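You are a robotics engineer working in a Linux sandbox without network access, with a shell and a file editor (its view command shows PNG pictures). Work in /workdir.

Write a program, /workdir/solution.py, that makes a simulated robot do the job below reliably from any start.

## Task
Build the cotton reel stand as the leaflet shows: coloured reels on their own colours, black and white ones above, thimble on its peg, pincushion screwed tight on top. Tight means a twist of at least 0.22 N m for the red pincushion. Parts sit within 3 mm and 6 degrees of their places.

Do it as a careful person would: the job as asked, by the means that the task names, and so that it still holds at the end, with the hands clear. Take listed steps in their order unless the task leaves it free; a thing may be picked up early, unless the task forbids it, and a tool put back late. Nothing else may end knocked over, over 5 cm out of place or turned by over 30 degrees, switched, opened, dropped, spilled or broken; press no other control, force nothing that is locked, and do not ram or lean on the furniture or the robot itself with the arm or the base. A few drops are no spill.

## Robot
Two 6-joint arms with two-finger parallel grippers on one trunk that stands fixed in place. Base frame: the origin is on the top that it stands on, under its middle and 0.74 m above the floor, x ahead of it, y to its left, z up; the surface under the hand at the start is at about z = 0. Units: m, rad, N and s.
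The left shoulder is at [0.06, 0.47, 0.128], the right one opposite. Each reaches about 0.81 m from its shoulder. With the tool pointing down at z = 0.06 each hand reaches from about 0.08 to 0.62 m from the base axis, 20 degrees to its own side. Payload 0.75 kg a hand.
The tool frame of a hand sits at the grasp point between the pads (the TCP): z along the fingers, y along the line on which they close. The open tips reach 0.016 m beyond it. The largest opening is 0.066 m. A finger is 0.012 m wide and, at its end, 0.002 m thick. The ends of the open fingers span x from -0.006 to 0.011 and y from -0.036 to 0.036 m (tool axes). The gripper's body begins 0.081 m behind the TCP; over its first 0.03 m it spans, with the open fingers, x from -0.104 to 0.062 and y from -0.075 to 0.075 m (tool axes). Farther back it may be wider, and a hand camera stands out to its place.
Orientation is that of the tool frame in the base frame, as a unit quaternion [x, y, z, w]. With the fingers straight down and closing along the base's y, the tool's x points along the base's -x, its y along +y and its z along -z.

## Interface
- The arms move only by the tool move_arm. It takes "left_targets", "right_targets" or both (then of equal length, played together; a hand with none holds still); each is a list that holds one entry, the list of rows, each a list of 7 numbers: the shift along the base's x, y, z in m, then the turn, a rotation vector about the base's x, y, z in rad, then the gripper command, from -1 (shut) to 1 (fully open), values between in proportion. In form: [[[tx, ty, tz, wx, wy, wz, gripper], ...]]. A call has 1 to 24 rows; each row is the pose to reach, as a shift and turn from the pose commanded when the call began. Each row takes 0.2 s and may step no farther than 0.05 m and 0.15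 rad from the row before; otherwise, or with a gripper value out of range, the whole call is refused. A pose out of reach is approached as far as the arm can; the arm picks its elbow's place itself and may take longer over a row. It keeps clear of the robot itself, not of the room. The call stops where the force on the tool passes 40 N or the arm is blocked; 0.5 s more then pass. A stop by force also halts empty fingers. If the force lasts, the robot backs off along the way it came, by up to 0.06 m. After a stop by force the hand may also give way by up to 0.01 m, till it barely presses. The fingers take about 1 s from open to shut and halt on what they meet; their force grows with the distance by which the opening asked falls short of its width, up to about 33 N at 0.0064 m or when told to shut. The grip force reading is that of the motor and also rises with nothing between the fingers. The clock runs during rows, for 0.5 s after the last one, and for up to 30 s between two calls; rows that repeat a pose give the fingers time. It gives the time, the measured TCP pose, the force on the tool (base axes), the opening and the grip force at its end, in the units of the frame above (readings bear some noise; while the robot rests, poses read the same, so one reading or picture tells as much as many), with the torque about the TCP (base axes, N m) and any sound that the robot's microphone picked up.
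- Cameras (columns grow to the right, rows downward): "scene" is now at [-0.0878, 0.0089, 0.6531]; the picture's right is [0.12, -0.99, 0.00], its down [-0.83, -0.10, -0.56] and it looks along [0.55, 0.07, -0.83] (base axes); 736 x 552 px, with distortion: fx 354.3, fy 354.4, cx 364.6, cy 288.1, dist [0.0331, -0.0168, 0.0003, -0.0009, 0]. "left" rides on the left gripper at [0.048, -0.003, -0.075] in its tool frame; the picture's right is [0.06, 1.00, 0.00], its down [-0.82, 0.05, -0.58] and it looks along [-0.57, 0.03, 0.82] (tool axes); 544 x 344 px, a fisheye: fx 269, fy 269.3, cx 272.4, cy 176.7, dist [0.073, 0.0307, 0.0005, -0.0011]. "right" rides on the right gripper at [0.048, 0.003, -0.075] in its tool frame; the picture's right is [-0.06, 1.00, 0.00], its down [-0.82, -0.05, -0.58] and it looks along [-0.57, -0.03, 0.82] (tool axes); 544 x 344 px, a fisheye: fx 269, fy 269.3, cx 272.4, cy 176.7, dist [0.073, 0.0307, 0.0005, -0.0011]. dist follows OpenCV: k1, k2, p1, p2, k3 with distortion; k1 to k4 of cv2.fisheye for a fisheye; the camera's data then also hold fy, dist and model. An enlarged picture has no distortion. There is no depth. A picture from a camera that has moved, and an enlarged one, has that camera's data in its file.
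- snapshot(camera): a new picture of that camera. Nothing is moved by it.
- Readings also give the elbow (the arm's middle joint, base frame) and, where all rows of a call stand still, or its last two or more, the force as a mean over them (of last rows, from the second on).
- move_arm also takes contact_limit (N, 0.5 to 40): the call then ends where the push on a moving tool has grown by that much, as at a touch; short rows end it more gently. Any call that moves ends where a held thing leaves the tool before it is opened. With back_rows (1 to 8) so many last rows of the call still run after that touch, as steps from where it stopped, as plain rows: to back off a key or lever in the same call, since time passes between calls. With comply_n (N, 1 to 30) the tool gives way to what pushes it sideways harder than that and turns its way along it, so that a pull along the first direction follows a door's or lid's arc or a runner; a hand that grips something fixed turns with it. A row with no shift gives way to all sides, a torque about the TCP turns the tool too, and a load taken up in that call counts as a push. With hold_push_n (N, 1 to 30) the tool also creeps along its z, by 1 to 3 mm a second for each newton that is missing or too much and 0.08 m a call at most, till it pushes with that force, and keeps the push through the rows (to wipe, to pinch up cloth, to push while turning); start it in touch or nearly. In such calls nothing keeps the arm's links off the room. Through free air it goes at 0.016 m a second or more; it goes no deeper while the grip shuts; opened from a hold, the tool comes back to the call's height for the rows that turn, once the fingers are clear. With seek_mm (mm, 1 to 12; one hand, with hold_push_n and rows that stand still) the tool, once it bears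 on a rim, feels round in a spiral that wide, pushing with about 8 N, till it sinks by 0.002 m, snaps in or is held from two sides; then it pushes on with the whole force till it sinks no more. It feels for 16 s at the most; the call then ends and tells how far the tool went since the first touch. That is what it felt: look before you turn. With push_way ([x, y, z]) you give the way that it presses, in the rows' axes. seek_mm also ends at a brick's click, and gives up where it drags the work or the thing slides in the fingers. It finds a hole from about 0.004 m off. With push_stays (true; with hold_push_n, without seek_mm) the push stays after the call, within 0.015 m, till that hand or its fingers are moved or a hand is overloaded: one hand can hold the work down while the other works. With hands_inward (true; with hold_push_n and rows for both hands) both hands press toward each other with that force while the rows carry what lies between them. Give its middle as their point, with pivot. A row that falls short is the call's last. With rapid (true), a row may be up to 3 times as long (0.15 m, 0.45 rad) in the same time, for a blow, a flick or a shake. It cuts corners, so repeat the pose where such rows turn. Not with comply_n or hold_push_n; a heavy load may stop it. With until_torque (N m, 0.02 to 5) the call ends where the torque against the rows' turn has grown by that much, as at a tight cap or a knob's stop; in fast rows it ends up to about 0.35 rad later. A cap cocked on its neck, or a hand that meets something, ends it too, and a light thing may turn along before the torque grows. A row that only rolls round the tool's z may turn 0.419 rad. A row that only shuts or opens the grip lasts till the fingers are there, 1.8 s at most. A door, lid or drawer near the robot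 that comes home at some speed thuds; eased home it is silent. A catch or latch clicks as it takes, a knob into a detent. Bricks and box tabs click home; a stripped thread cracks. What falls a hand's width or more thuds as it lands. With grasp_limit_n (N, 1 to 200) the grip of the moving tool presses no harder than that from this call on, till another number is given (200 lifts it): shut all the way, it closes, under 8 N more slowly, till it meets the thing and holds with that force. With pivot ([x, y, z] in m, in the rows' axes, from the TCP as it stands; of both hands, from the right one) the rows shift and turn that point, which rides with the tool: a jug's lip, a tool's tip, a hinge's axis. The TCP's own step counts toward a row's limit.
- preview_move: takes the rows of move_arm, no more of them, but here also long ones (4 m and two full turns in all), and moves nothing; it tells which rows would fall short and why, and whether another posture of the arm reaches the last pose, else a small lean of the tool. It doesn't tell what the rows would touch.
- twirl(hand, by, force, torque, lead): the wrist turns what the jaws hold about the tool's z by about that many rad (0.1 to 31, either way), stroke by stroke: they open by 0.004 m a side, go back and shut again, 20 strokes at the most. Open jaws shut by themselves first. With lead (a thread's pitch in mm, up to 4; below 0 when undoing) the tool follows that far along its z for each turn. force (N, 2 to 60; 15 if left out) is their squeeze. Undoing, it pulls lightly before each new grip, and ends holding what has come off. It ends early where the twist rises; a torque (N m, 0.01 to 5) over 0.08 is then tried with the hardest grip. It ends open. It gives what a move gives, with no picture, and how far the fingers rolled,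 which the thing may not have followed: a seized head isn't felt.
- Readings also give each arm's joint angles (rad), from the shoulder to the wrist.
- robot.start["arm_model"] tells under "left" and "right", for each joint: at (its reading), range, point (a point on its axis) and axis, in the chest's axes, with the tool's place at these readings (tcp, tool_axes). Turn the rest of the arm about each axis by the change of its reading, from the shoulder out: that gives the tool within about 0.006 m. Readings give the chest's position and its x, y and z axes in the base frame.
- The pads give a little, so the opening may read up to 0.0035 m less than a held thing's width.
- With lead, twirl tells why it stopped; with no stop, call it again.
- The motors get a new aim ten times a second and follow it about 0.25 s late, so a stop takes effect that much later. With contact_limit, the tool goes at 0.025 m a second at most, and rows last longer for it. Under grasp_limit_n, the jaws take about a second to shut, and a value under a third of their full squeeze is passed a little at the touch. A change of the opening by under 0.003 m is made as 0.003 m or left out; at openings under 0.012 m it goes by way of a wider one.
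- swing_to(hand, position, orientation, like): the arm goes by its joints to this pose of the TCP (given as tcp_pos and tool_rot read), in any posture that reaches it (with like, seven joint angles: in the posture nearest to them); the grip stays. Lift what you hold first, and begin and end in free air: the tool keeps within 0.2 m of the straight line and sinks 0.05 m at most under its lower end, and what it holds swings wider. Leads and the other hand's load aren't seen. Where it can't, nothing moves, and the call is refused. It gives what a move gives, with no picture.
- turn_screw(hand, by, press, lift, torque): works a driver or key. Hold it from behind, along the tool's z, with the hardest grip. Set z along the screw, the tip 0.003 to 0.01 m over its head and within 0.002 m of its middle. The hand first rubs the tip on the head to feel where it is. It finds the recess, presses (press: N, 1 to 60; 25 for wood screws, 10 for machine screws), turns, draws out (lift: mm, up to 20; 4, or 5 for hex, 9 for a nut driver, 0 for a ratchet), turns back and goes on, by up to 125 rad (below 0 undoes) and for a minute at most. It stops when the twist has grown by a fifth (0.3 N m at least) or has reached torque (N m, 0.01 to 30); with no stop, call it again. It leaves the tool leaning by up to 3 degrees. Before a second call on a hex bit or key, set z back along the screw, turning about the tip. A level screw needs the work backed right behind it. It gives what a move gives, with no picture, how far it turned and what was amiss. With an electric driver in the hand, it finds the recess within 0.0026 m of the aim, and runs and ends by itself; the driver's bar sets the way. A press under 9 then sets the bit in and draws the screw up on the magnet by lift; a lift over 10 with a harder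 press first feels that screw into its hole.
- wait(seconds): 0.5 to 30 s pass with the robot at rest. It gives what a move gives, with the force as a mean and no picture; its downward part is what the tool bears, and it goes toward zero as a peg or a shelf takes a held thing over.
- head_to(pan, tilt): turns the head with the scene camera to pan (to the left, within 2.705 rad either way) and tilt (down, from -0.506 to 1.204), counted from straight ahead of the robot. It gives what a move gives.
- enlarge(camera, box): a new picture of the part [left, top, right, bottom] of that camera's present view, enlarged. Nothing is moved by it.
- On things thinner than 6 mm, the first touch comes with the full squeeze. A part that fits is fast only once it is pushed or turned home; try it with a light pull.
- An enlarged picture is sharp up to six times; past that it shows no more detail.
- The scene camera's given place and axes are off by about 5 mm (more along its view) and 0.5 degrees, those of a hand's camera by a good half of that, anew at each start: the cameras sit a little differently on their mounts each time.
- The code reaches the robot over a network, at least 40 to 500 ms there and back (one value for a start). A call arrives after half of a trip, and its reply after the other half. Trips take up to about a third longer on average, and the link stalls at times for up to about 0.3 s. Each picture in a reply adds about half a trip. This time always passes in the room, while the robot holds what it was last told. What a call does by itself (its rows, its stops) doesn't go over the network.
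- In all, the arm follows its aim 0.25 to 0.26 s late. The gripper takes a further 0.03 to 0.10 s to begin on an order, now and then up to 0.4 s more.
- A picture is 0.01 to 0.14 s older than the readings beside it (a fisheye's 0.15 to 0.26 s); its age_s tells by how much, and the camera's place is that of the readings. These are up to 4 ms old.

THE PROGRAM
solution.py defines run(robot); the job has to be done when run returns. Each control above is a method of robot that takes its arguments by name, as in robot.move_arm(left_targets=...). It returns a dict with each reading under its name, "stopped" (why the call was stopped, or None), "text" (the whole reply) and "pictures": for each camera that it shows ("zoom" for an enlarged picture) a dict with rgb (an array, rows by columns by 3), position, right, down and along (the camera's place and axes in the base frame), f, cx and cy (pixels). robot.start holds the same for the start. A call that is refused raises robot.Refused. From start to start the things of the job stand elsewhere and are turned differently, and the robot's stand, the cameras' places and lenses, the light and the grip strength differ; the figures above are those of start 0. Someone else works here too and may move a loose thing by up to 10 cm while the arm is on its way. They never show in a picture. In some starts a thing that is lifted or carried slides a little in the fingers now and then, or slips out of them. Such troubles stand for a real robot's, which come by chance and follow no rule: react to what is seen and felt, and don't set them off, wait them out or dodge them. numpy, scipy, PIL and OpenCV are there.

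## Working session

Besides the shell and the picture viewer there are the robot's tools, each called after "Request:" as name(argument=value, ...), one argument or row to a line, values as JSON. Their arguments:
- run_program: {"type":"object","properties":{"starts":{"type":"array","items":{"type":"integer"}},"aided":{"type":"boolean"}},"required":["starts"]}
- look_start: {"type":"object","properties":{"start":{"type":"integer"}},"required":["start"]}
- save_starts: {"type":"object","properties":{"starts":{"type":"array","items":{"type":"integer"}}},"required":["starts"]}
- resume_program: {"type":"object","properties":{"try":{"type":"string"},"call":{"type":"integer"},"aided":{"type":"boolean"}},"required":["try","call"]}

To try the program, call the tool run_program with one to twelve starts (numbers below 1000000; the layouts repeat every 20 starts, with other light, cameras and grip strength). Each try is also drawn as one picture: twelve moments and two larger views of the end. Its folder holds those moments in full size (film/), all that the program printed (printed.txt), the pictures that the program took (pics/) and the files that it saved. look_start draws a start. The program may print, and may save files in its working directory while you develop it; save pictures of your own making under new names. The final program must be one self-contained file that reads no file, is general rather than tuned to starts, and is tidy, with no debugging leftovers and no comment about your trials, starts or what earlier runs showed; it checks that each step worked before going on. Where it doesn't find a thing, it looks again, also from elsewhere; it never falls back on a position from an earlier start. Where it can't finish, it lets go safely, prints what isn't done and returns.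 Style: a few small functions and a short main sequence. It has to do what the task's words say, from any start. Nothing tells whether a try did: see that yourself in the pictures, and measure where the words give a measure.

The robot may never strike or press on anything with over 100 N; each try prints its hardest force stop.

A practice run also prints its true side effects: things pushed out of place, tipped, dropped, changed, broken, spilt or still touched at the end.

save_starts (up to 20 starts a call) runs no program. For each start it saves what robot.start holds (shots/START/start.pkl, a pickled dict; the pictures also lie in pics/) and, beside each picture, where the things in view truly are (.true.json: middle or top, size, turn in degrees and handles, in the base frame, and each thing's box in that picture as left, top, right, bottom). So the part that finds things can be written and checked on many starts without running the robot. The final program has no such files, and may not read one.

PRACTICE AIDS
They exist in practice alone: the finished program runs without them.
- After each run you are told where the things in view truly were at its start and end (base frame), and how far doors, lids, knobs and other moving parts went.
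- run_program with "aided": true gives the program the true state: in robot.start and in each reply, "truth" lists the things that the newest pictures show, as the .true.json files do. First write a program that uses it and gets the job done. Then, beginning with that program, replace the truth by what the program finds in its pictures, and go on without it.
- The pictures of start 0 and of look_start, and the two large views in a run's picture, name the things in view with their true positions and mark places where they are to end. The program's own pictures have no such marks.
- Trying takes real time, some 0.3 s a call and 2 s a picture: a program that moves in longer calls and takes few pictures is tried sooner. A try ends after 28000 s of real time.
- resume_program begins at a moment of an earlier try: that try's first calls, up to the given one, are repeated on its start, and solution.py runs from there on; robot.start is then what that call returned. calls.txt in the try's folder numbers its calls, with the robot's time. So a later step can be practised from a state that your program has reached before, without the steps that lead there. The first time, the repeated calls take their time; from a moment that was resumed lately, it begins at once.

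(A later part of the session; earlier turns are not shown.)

View /tmp/m0.png

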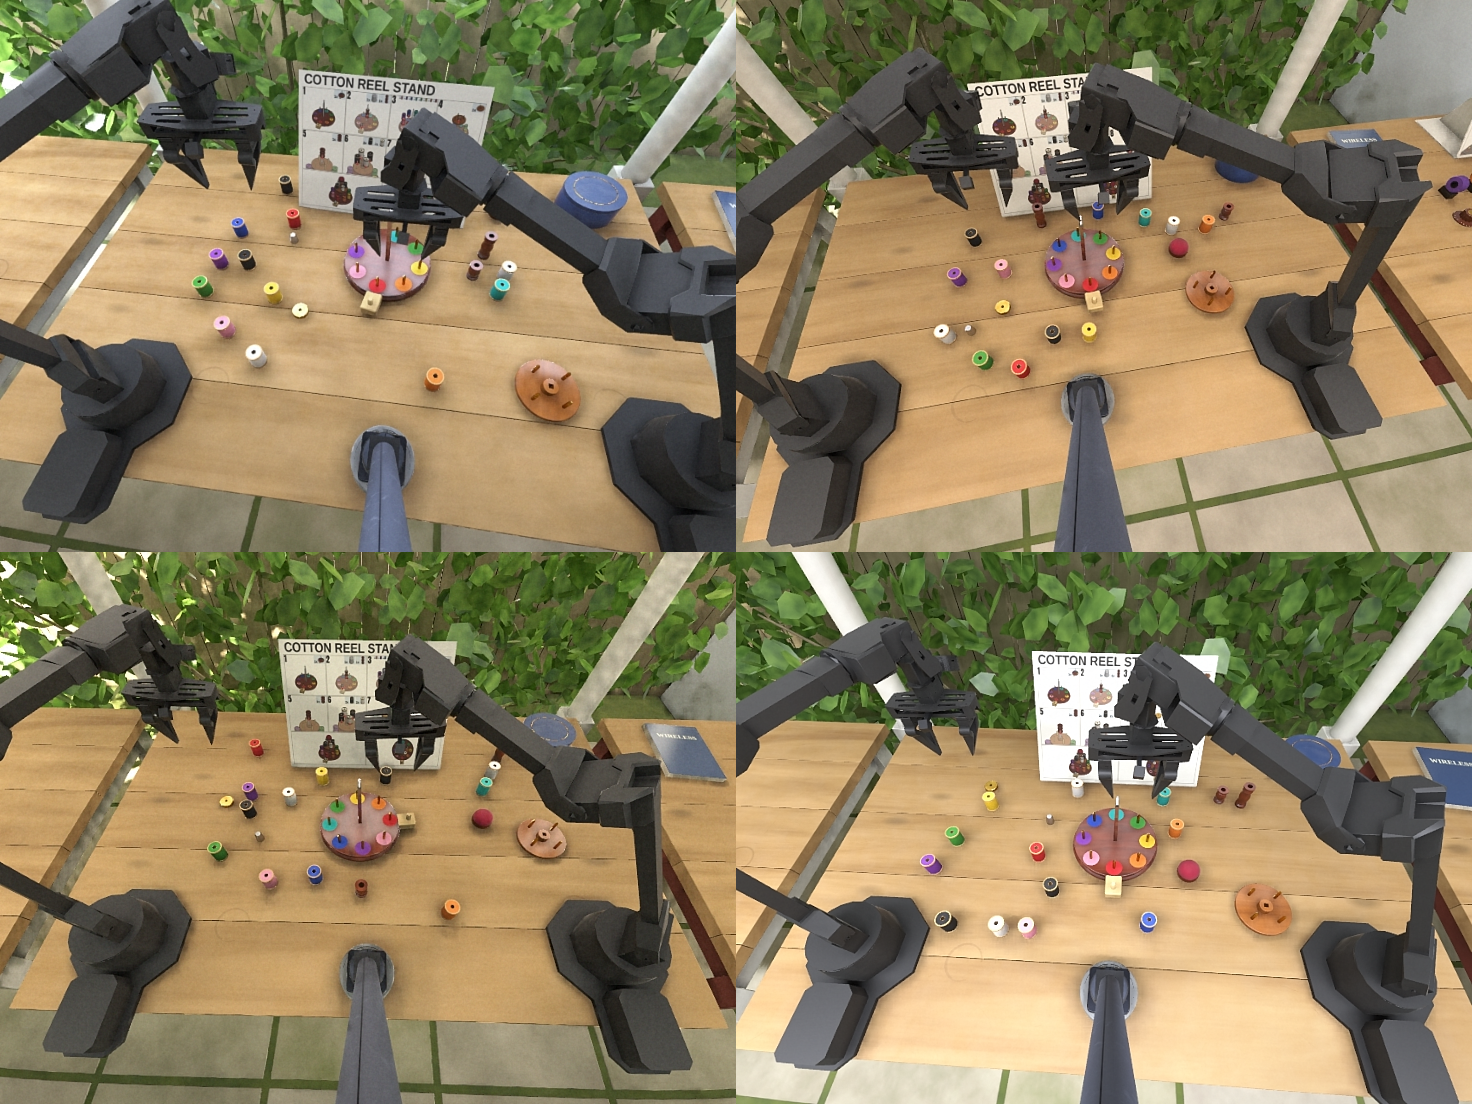

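View /tmp/m1.png

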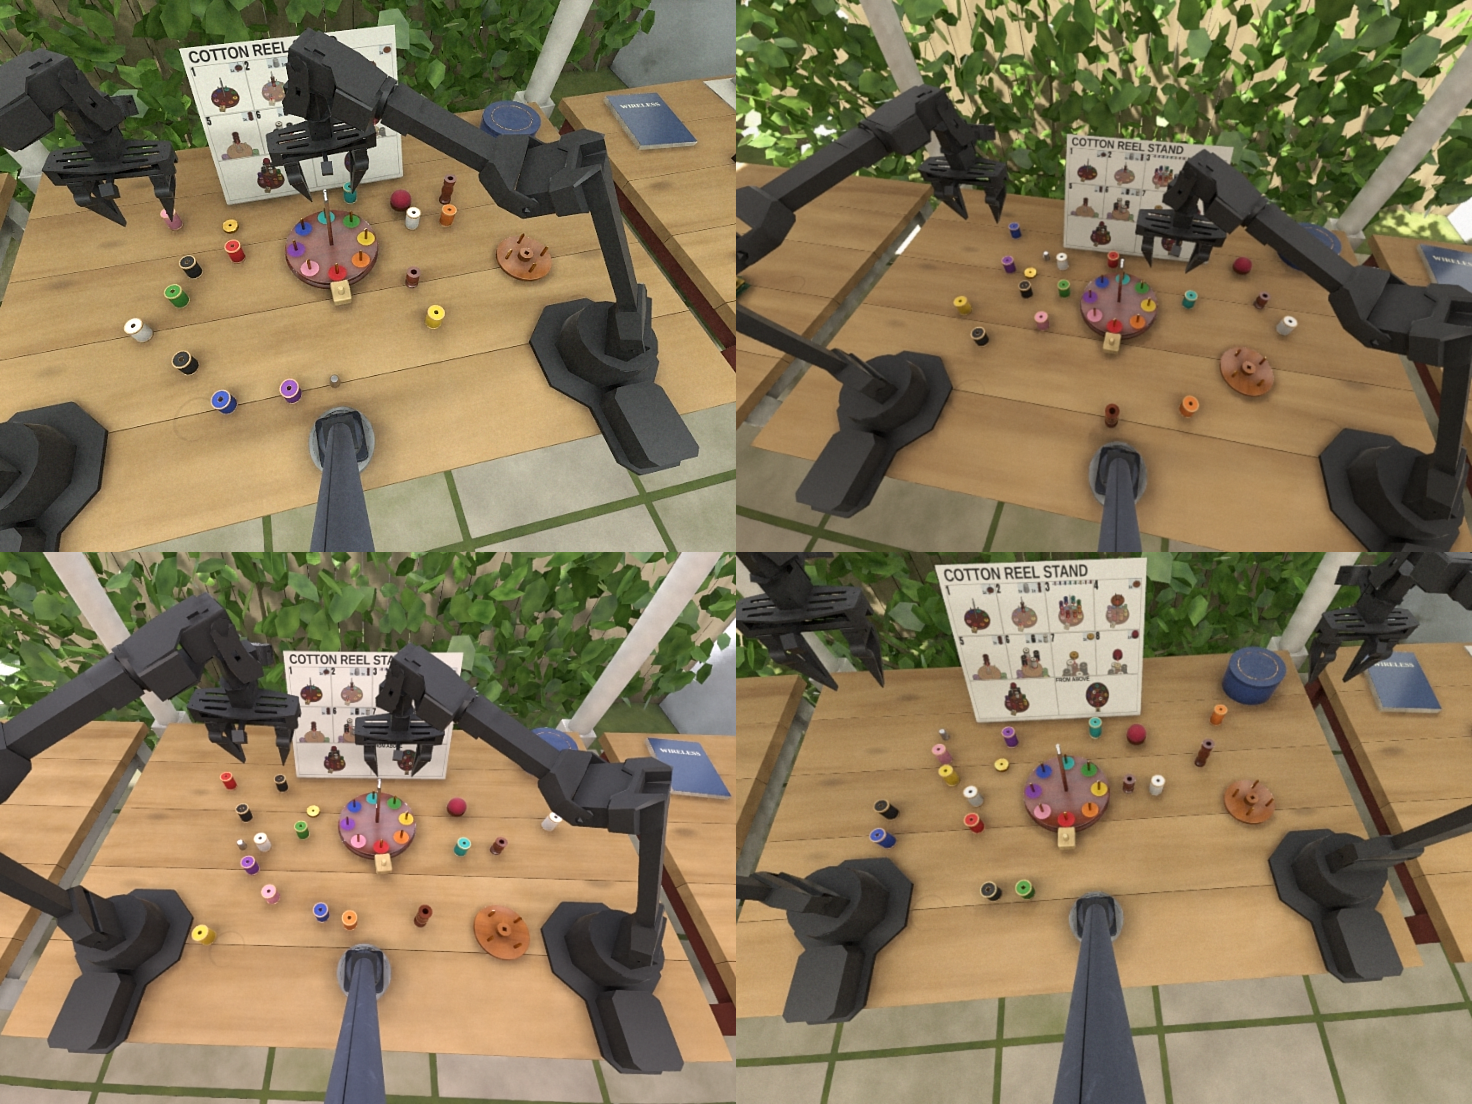

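View /tmp/m2.png

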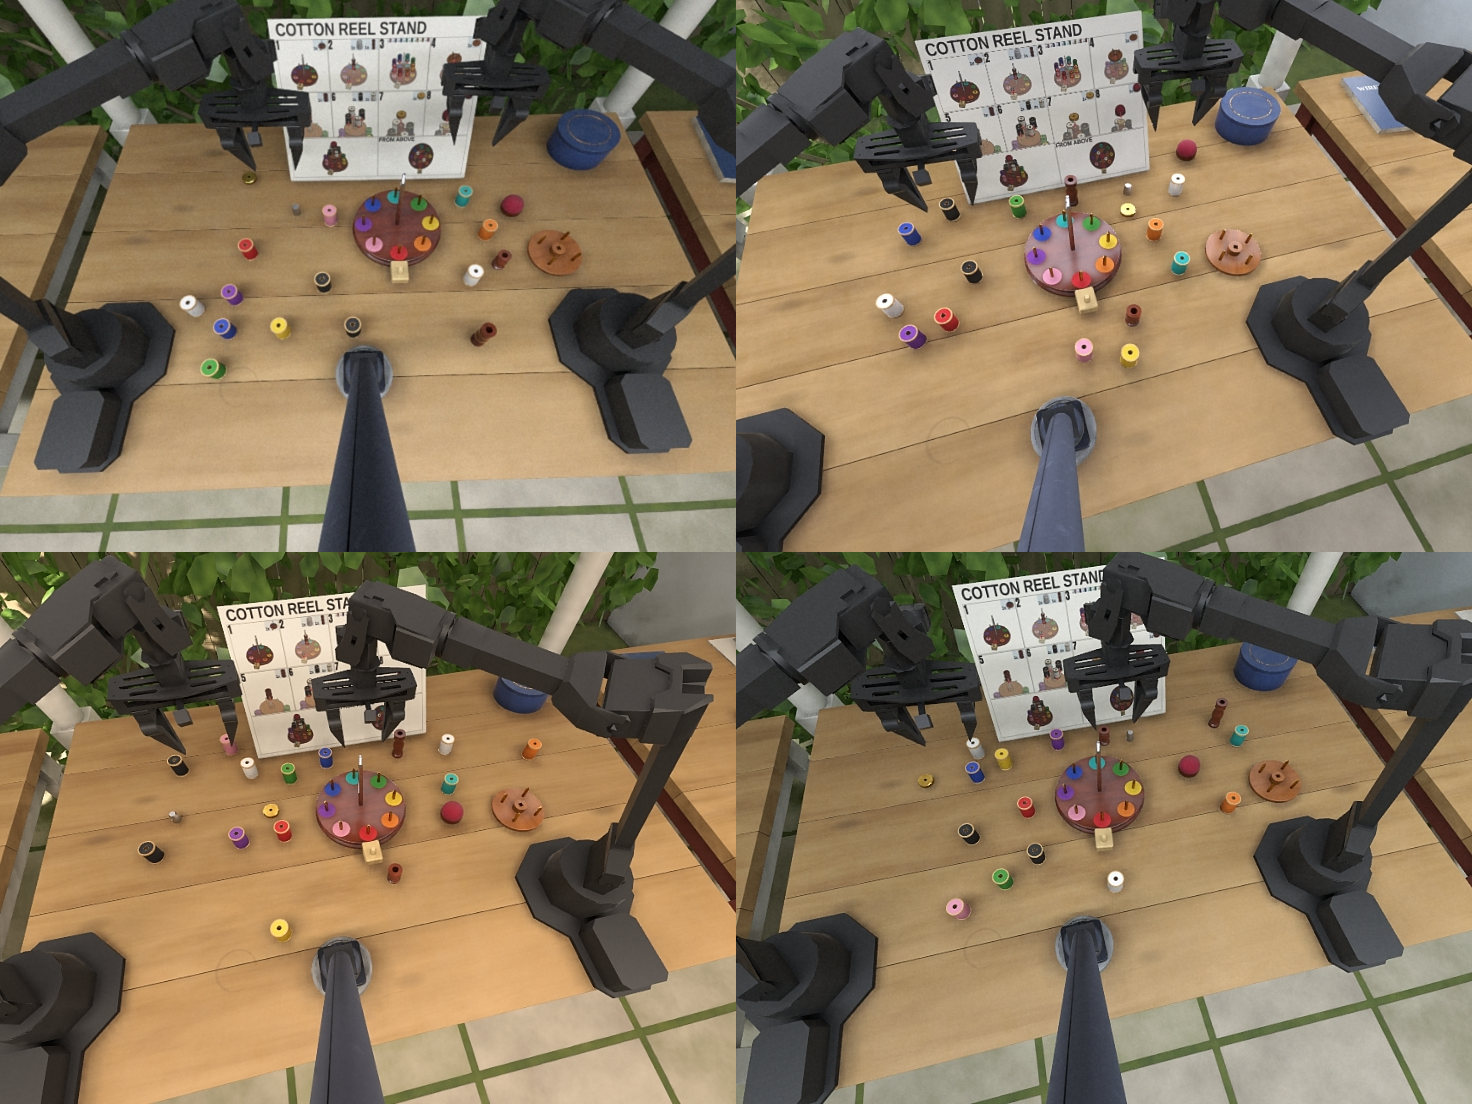

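View /tmp/m3.png

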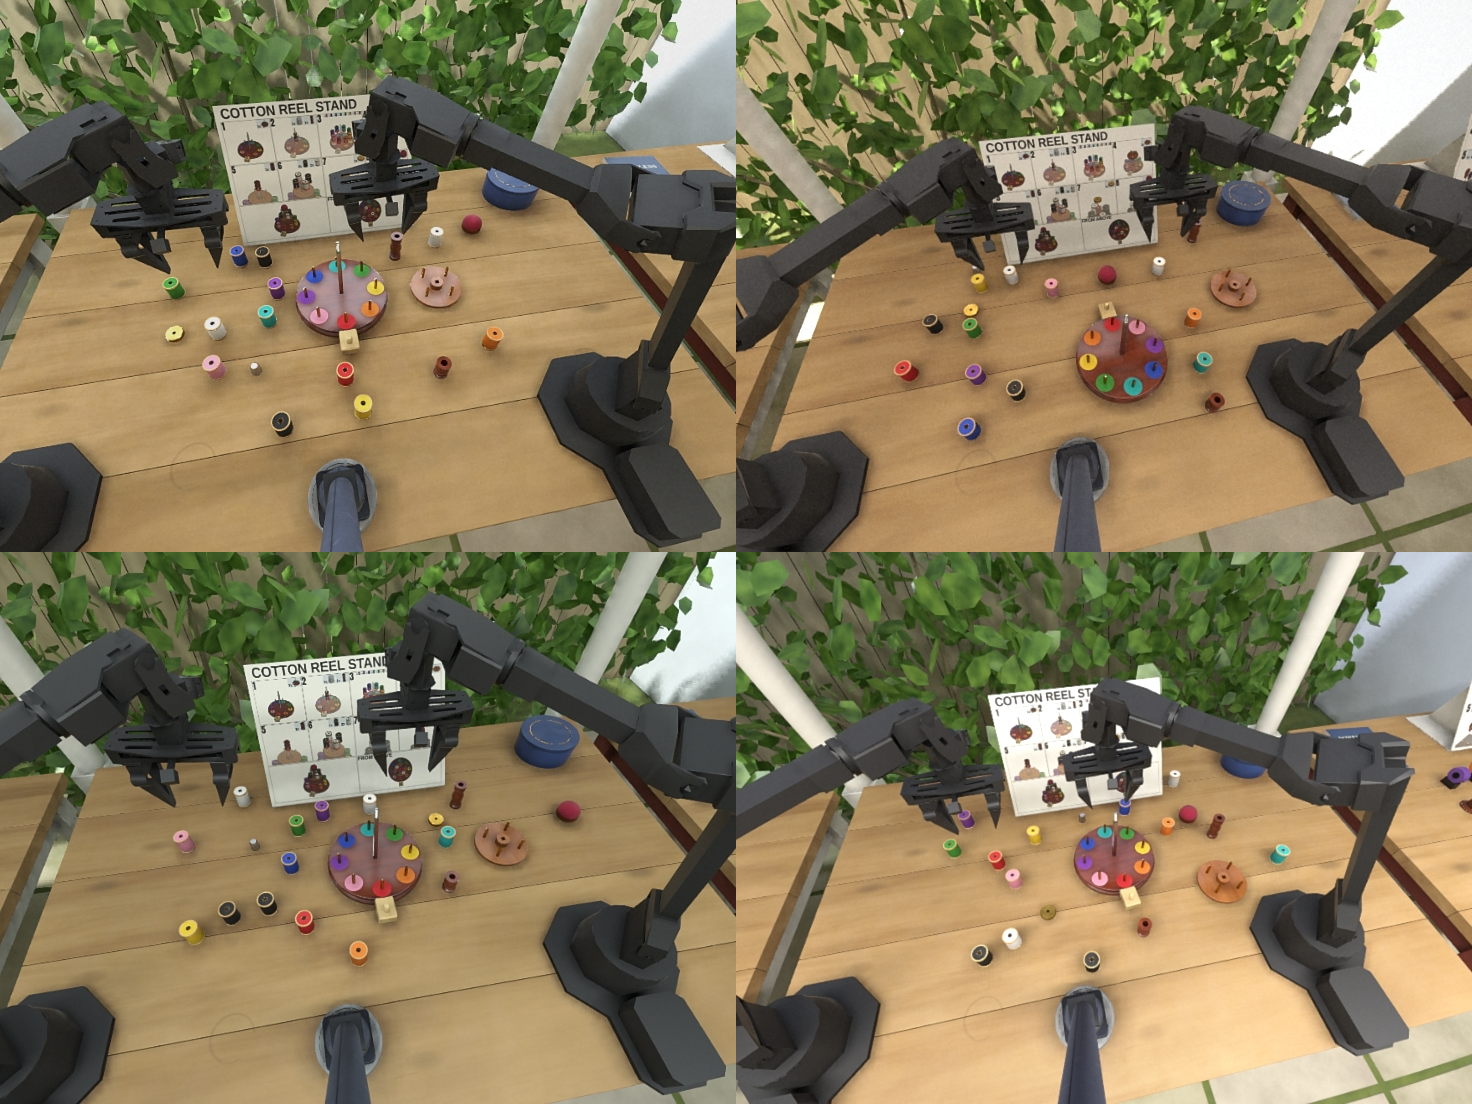

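View /tmp/m4.png

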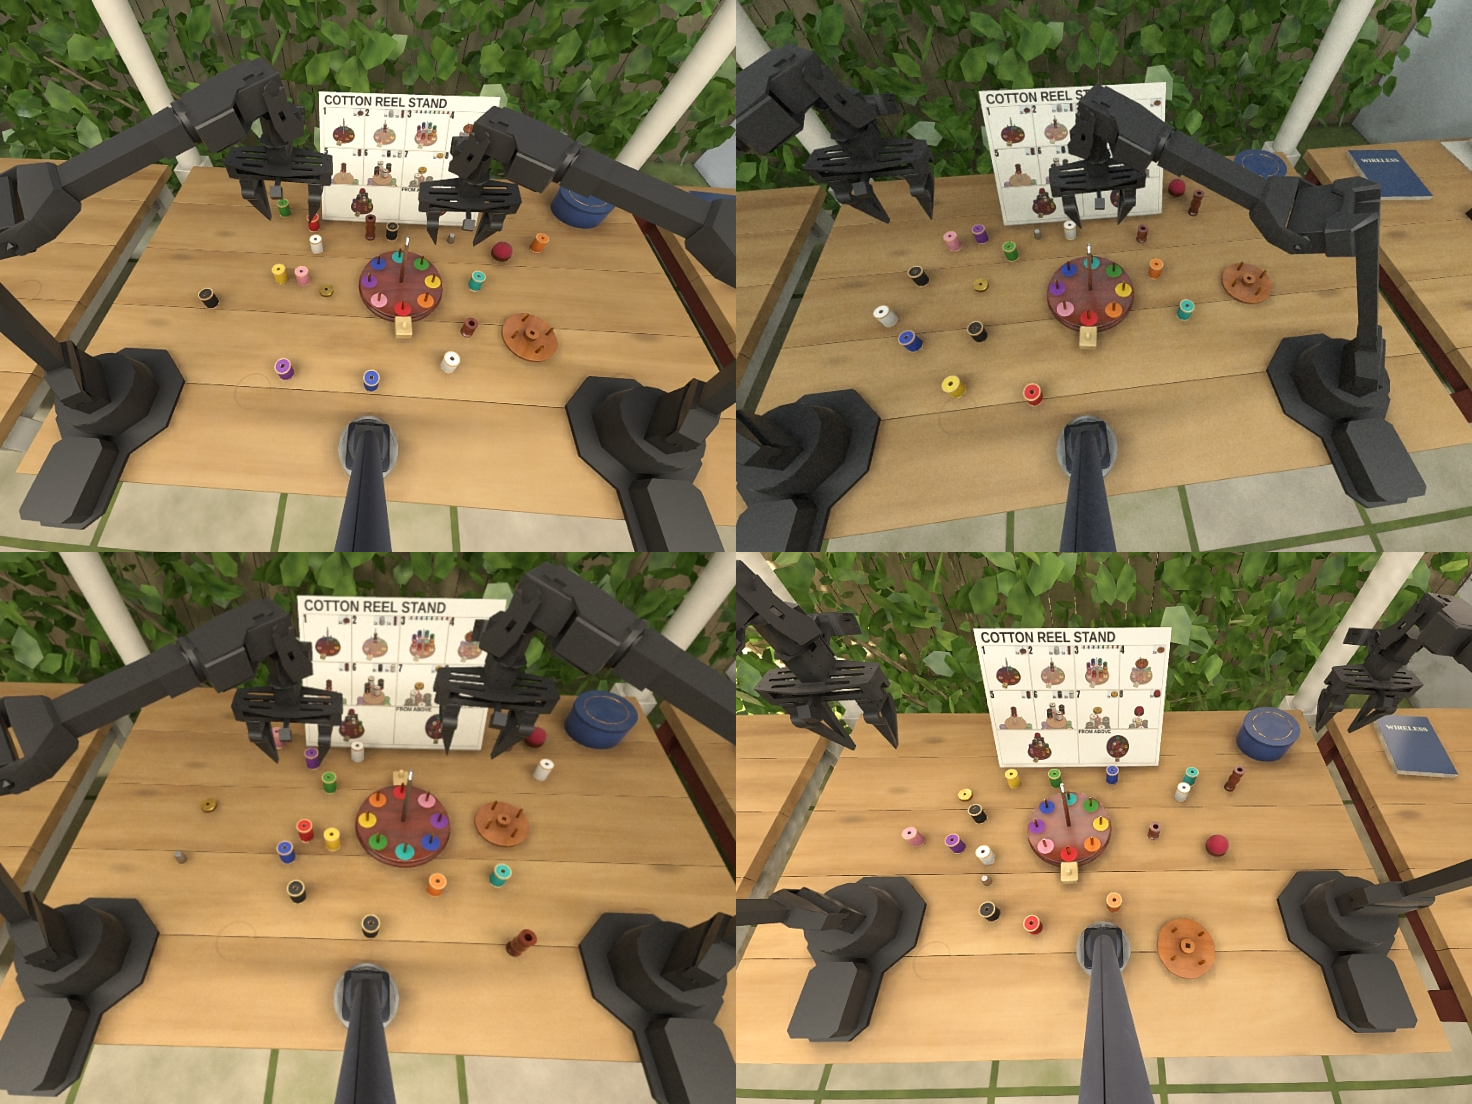

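```bash
cd /workdir; cat > solution.py <<'E'
import numpy as np, time
def run(robot):
    print(robot.start.get('truth'))
    boxes=[[195,0,415,175],[200,25,310,85],[300,20,415,85],[210,75,315,130],[310,70,415,130],[230,120,330,170],[310,115,410,170],
      [270,180,390,300],[470,210,560,290],[370,165,490,250],[190,165,290,240]]
    for b in boxes:
        t=time.time()
        r=robot.enlarge(camera='scene',box=b)
        p=r['pictures']['zoom']
        print(b,p['rgb'].shape,{k:v for k,v in p.items() if k!='rgb'},time.time()-t, r.get('time_s'))
    print(r['text'])
    print(r.keys())
E
```

```text
(no output)
```

Request:
run_program(
  starts=[7],
  aided=true,
)

```text
start 7: the program ran to its end; ended at 3 s after 11 calls; force stops 0; side effects: none; picture: runs/002_start7/film.png
truly, at the start (base frame, m): reel stand foot middle [0.273, 0.05, 0.087], turned -92.0 degrees; red cotton reel middle [0.221, 0.248, 0.021], turned -158.0 degrees; orange cotton reel middle [0.482, -0.337, 0.021], turned -90.0 degrees; yellow cotton reel middle [0.348, 0.316, 0.021], turned 137.0 degrees; green cotton reel middle [0.068, 0.136, 0.021], turned -49.0 degrees; teal cotton reel middle [0.466, -0.027, 0.021], turned 98.0 degrees; blue cotton reel middle [0.199, 0.434, 0.021], turned 49.0 degrees; purple cotton reel middle [0.45, 0.182, 0.021], turned -2.0 degrees; pink cotton reel middle [0.409, 0.338, 0.021], turned 17.0 degrees; white cotton reel middle [0.29, -0.156, 0.021], turned 69.0 degrees; black cotton reel middle [0.268, 0.44, 0.021], turned 115.0 degrees; white cotton reel middle [0.289, 0.256, 0.021], turned -96.0 degrees; black cotton reel middle [0.069, 0.203, 0.021], turned -162.0 degrees; silver thimble middle [0.48, 0.349, 0.012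], turned 100.0 degrees; long turned pillar middle [0.361, -0.274, 0.034], turned -102.0 degrees; round tier middle [0.242, -0.362, 0.02], turned 112.0 degrees
truly, at the end (base frame, m): reel stand foot middle [0.273, 0.05, 0.087], turned -92.0 degrees; red cotton reel middle [0.221, 0.248, 0.021], turned -158.0 degrees; orange cotton reel middle [0.482, -0.337, 0.021], turned -90.0 degrees; yellow cotton reel middle [0.348, 0.316, 0.021], turned 137.0 degrees; green cotton reel middle [0.068, 0.136, 0.021], turned -49.0 degrees; teal cotton reel middle [0.466, -0.027, 0.021], turned 98.0 degrees; blue cotton reel middle [0.199, 0.434, 0.021], turned 49.0 degrees; purple cotton reel middle [0.45, 0.182, 0.021], turned -2.0 degrees; pink cotton reel middle [0.409, 0.338, 0.021], turned 17.0 degrees; white cotton reel middle [0.29, -0.156, 0.021], turned 69.0 degrees; black cotton reel middle [0.268, 0.44, 0.021], turned 115.0 degrees; white cotton reel middle [0.289, 0.256, 0.021], turned -96.0 degrees; black cotton reel middle [0.069, 0.203, 0.021], turned -162.0 degrees; silver thimble middle [0.48, 0.349, 0.012], turned 100.0 degrees; long turned pillar middle [0.361, -0.274, 0.034], turned -102.0 degrees; round tier middle [0.242, -0.362, 0.02], turned 112.0 degrees
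736, 3) {'position': array([-0.1008, -0.0042,  0.6406]), 'right': array([-0.0702, -0.9975,  0.    ]), 'down': array([-0.919 ,  0.0647, -0.3889]), 'along': array([ 0.388 , -0.0273, -0.9213]), 'f': 2232.9, 'cx': 1083.1, 'cy': 1576.5, 'age_s': 0.034} 0.5204064846038818 None
[310, 70, 415, 130] (550, 736, 3) {'position': array([-0.1008, -0.0042,  0.6406]), 'right': array([-0.0702, -0.9975,  0.    ]), 'down': array([-0.919 ,  0.0647, -0.3889]), 'along': array([ 0.388 , -0.0273, -0.9213]), 'f': 2222.0, 'cx': 382.0, 'cy': 1590.3, 'age_s': 0.034} 0.5345473289489746 None
[230, 120, 330, 170] (550, 736, 3) {'position': array([-0.1008, -0.0042,  0.6406]), 'right': array([-0.0702, -0.9975,  0.    ]), 'down': array([-0.919 ,  0.0647, -0.3889]), 'along': array([ 0.388 , -0.0273, -0.9213]), 'f': 2338.4, 'cx': 990.7, 'cy': 1329.5, 'age_s': 0.037} 0.515235424041748 None
[310, 115, 410, 170] (550, 736, 3) {'position': array([-0.1008, -0.0042,  0.6406]), 'right': array([-0.0702, -0.9975,  0.    ]), 'down': array([-0.919 ,  0.0647, -0.3889]), 'along': array([ 0.388 , -0.0273, -0.9213]), 'f': 2326.4, 'cx': 401.3, 'cy': 1344.2, 'age_s': 0.026} 0.5443205833435059 None
[270, 180, 390, 300] (550, 736, 3) {'position': array([-0.1008, -0.0042,  0.6406]), 'right': array([-0.0702, -0.9975,  0.    ]), 'down': array([-0.919 ,  0.0647, -0.3889]), 'along': array([ 0.388 , -0.0273, -0.9213]), 'f': 1447.8, 'cx': 526.2, 'cy': 495.5, 'age_s': 0.023} 0.6053817272186279 None
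[470, 210, 560, 290] (550, 736, 3) {'position': array([-0.1008, -0.0042,  0.6406]), 'right': array([-0.0702, -0.9975,  0.    ]), 'down': array([-0.919 ,  0.0647, -0.3889]), 'along': array([ 0.388 , -0.0273, -0.9213]), 'f': 2174.7, 'cx': -664.7, 'cy': 537.3, 'age_s': 0.026} 0.5665671825408936 None
[370, 165, 490, 250] (550, 736, 3) {'position': array([-0.1008, -0.0042,  0.6406]), 'right': array([-0.0702, -0.9975,  0.    ]), 'down': array([-0.919 ,  0.0647, -0.3889]), 'along': array([ 0.388 , -0.0273, -0.9213]), 'f': 1937.3, 'cx': -33.6, 'cy': 769.1, 'age_s': 0.049} 0.5760836601257324 None
[190, 165, 290, 240] (550, 736, 3) {'position': array([-0.1008, -0.0042,  0.6406]), 'right': array([-0.0702, -0.9975,  0.    ]), 'down': array([-0.919 ,  0.0647, -0.3889]), 'along': array([ 0.388 , -0.0273, -0.9213]), 'f': 2318.4, 'cx': 1277.8, 'cy': 901.3, 'age_s': 0.052} 0.586230993270874 None
7.37 times; it has an f, cx and cy of its own
dict_keys(['stopped', 'text', '7.37 times; it has an f, cx and cy of its own', 'truth', 'pictures'])
```

```bash
cd /workdir; ls -R runs/002_start7; cat runs/002_start7/calls.txt; python3 -c "
import cv2,numpy as np,glob
f=sorted(glob.glob('runs/002_start7/pics/*zoom.png'));print(f)
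ims=[cv2.imread(x) for x in f]
cv2.imwrite('/tmp/a.png',np.vstack([np.hstack(ims[1:3]),np.hstack(ims[3:5])]))
cv2.imwrite('/tmp/b.png',np.vstack([np.hstack(ims[5:7]),np.hstack(ims[7:9])]))
cv2.imwrite('/tmp/c.png',np.hstack(ims[9:11]))
"
```

```text
runs/002_start7:
calls.txt
film
film.png
pics
printed.txt
solution.py

runs/002_start7/film:
00_0s.png
01_0s.png
02_0s.png
03_0s.png
04_0s.png
05_0s.png
06_3s.png
07_3s.png
08_3s.png
09_3s.png
10_3s.png
11_3s.png

runs/002_start7/pics:
000_left.json
000_left.png
000_right.json
000_right.png
000_scene.json
000_scene.png
001_zoom.json
001_zoom.png
002_zoom.json
002_zoom.png
003_zoom.json
003_zoom.png
004_zoom.json
004_zoom.png
005_zoom.json
005_zoom.png
006_zoom.json
006_zoom.png
007_zoom.json
007_zoom.png
008_zoom.json
008_zoom.png
009_zoom.json
009_zoom.png
010_zoom.json
010_zoom.png
011_zoom.json
011_zoom.png
1 0.1 s enlarge
2 0.4 s enlarge
3 0.7 s enlarge
4 1.0 s enlarge
5 1.3 s enlarge
6 1.5 s enlarge
7 1.8 s enlarge
8 2.2 s enlarge
9 2.4 s enlarge
10 2.7 s enlarge
11 3.0 s enlarge
['runs/002_start7/pics/001_zoom.png', 'runs/002_start7/pics/002_zoom.png', 'runs/002_start7/pics/003_zoom.png', 'runs/002_start7/pics/004_zoom.png', 'runs/002_start7/pics/005_zoom.png', 'runs/002_start7/pics/006_zoom.png', 'runs/002_start7/pics/007_zoom.png', 'runs/002_start7/pics/008_zoom.png', 'runs/002_start7/pics/009_zoom.png', 'runs/002_start7/pics/010_zoom.png', 'runs/002_start7/pics/011_zoom.png']
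```

View /tmp/a.png

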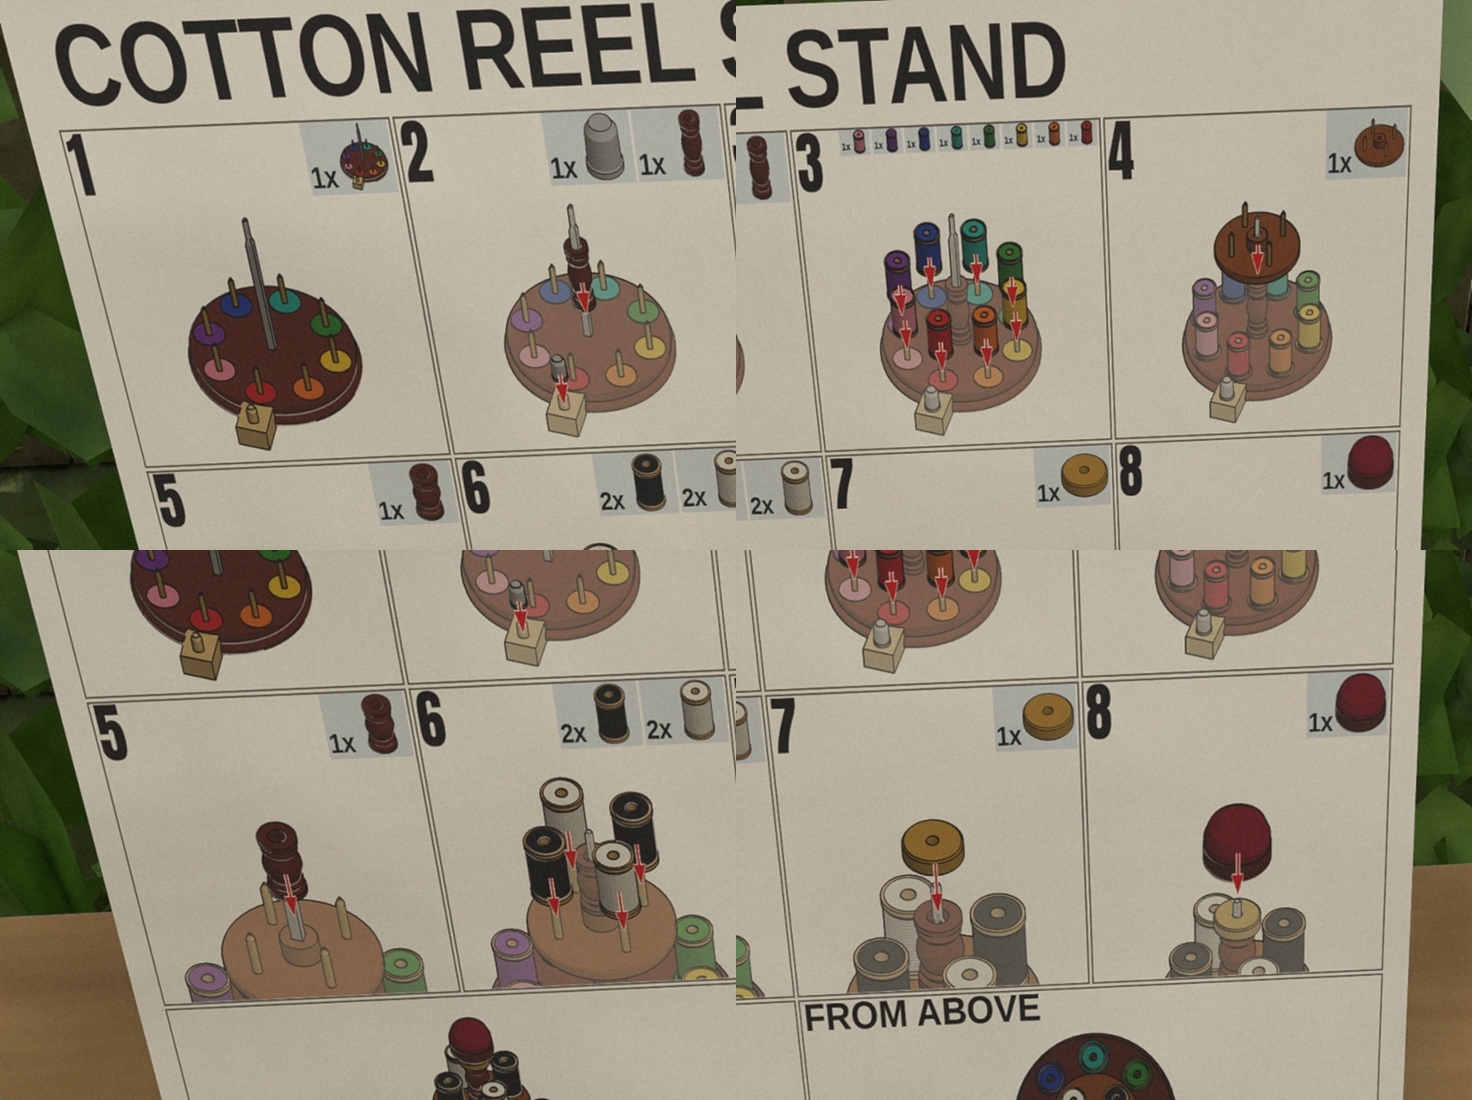

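View /tmp/b.png

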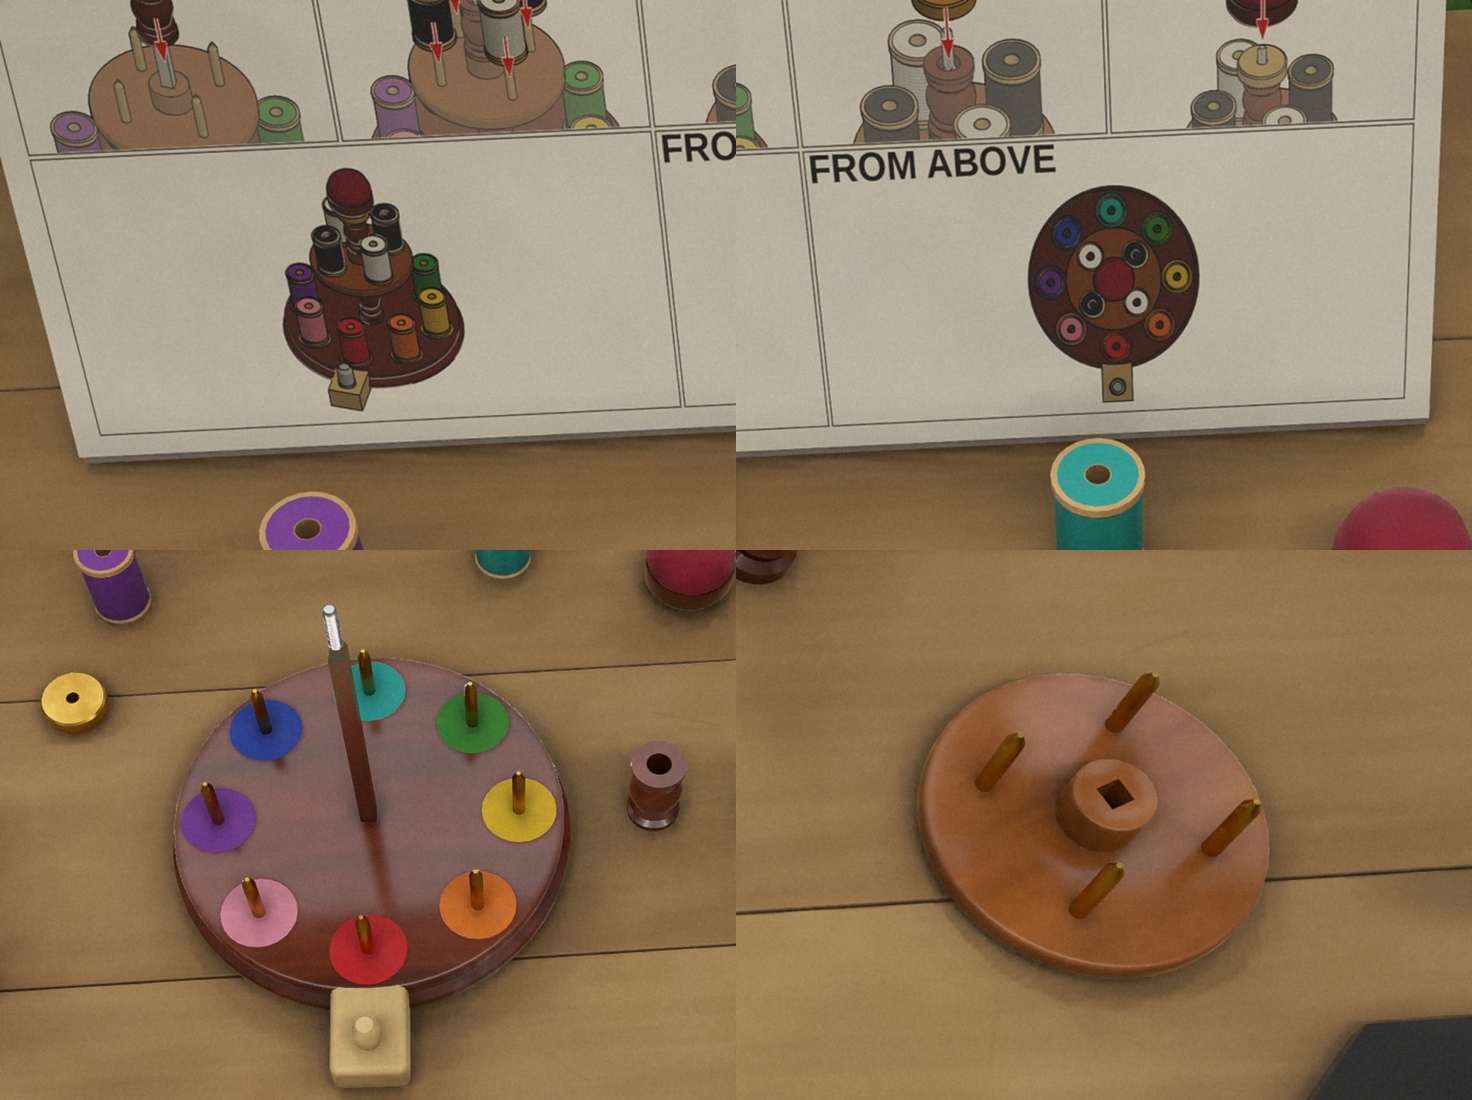

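View /tmp/c.png

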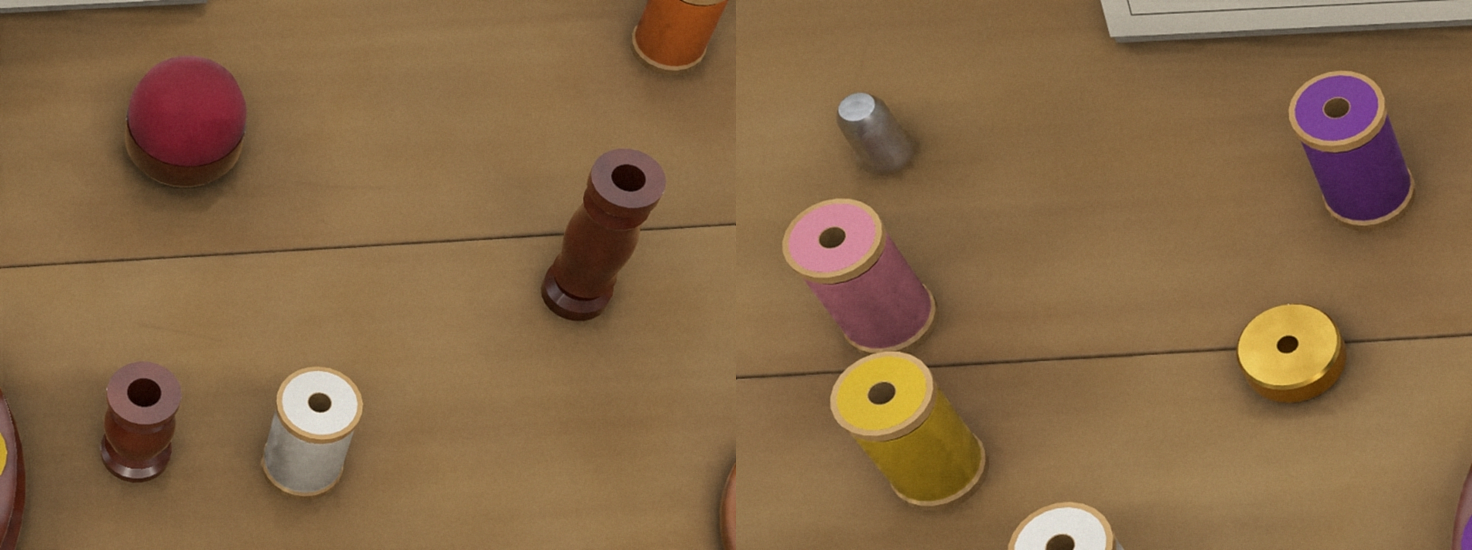

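View /workdir/runs/002_start7/film.png

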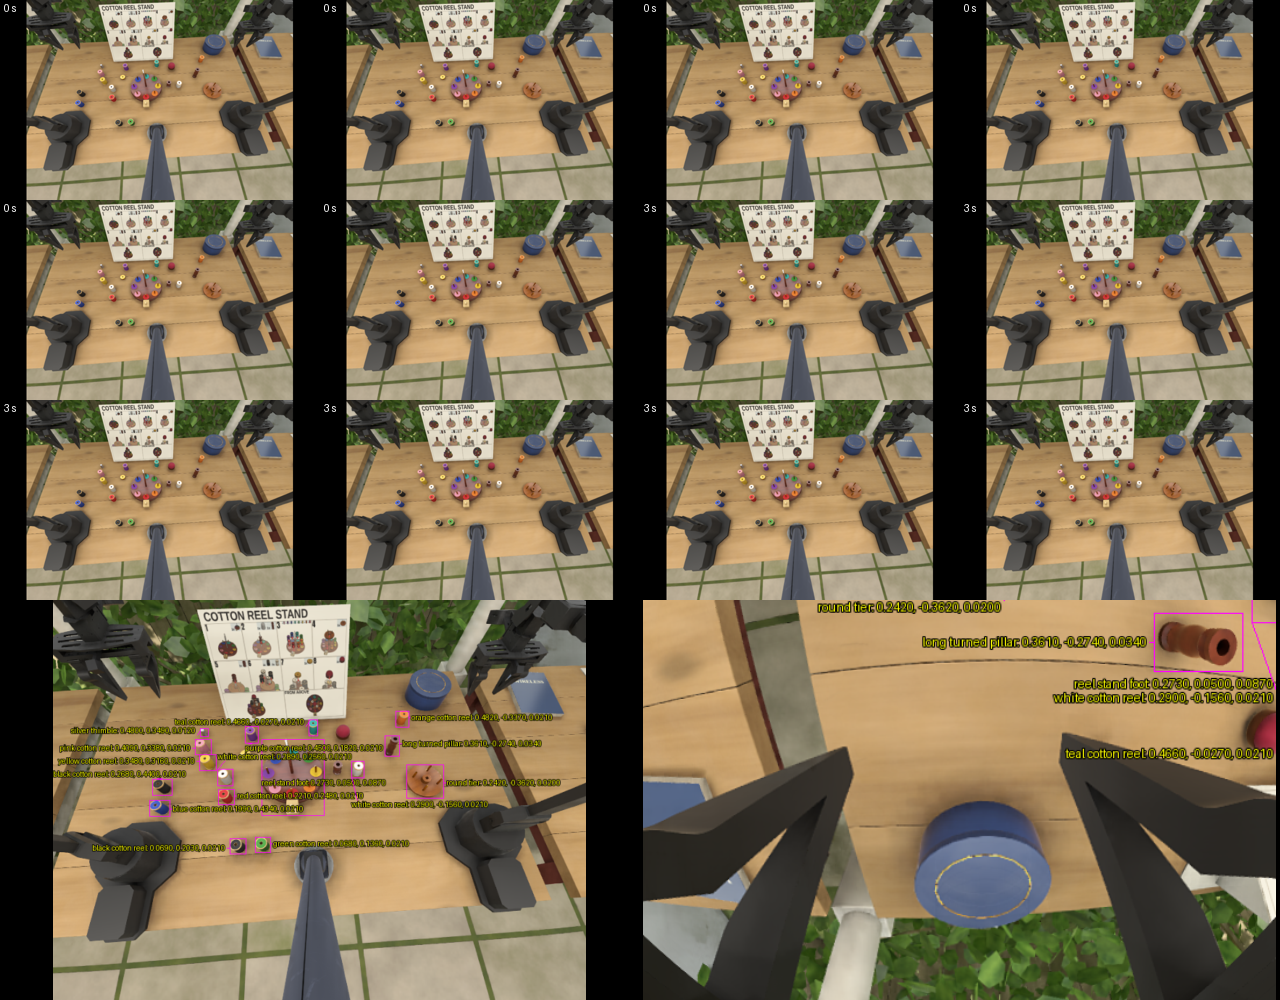

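```bash
cd /workdir; mkdir -p dev; cat > dev/base0.py <<'E'
import numpy as np, time, pickle
from scipy.spatial.transform import Rotation as Rot
np.set_printoptions(precision=4,suppress=True,linewidth=200)
DOWN=Rot.from_quat([0,1,0,0])
def ori(yaw=0,pitch=0):
    return Rot.from_euler('z',yaw,degrees=True)*Rot.from_euler('y',-pitch,degrees=True)*DOWN
class Arm:
    def __init__(s,robot,h):
        s.r=robot;s.h=h;s.last=robot.start;s.g=1.0
        s.p=np.array(robot.start[h+'_tcp_pos']);s.R=Rot.from_quat(robot.start[h+'_tool_rot'])
    def pos(s): return np.array(s.last[s.h+'_tcp_pos'])
    def rot(s): return Rot.from_quat(s.last[s.h+'_tool_rot'])
    def go(s,p=None,R=None,g=None,step=0.045,hold=0,**kw):
        p=s.p if p is None else np.array(p,float);R=s.R if R is None else R
        if g is not None: s.g=g
        d=p-s.p;w=(R*s.R.inv()).as_rotvec()
        n=int(max(1,np.ceil(np.linalg.norm(d)/step),np.ceil(np.linalg.norm(w)/0.14)))
        if n+hold>24:
            s.go(s.p+d/2,Rot.from_rotvec(w/2)*s.R,step=step);return s.go(p,R,step=step,hold=hold,**kw)
        rows=[[*map(float,d*min(1,k/n)),*map(float,w*min(1,k/n)),s.g] for k in range(1,n+1+hold)]
        t=time.time()
        s.last=s.r.move_arm(**{s.h+'_targets':[rows]},**kw)
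        s.p=p;s.R=R
        print(s.h,'cmd',p,'err mm',(s.pos()-p)*1e3,'deg',np.degrees((s.rot()*R.inv()).as_rotvec()),'F',s.last[s.h+'_force'],'w',s.last[s.h+'_gripper_width'],s.last['stopped'],'t',s.last['time_s'],'real %.1f'%(time.time()-t),list(s.last.get('pictures',{})))
        return s.last
E
cat dev/base0.py > solution.py; cat >> solution.py <<'E'
def run(robot):
    log=[]
    A=Arm(robot,'right')
    c=np.array([0.2925,0.0507,0])
    r=A.go([0.22,-0.2,0.28],ori(0))
    print(r['text'])
    for p,yaw,pitch in [([-0.08,0,0.24],0,0),([-0.08,0,0.15],0,0),([-0.075,0,0.10],0,0),([-0.075,0,0.2],0,30),([-0.075,0,0.12],0,30),([0,-0.075,0.2],60,0),([0,-0.075,0.11],60,0),([0,-0.075,0.11],90,0),([0,-0.075,0.2],60,30),([0,0,0.24],60,30),([0,0,0.24],60,0)]:
        r=A.go(c+p,ori(yaw,pitch),hold=2)
        log.append(r)
    for d in [[1,0,0]]*5+[[-1,0,0]]*5+[[0,1,0]]*5+[[0,0,1]]*5+[[0,0,-1]]*5:
        r=A.go(A.p+np.array(d)*1e-3)
        log.append(r)
    r=robot.enlarge(camera='right',box=[0,0,544,344]);print(r['text'],{k:v for k,v in r['pictures']['zoom'].items() if k!='rgb'})
    r=robot.enlarge(camera='right',box=[200,100,340,200]);print(r['text'],{k:v for k,v in r['pictures']['zoom'].items() if k!='rgb'})
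    t=time.time();r=robot.wait(seconds=0.5);print(r['text'],time.time()-t)
    t=time.time();r=robot.snapshot(camera='right');print(r['text'],time.time()-t)
    t=time.time();r=robot.preview_move(right_targets=[[[0.5,0.5,0,0,0,0,1]]]);print(r['text'],time.time()-t)
    pickle.dump(log,open('log.pkl','wb'))
E
```

```text
(no output)
```

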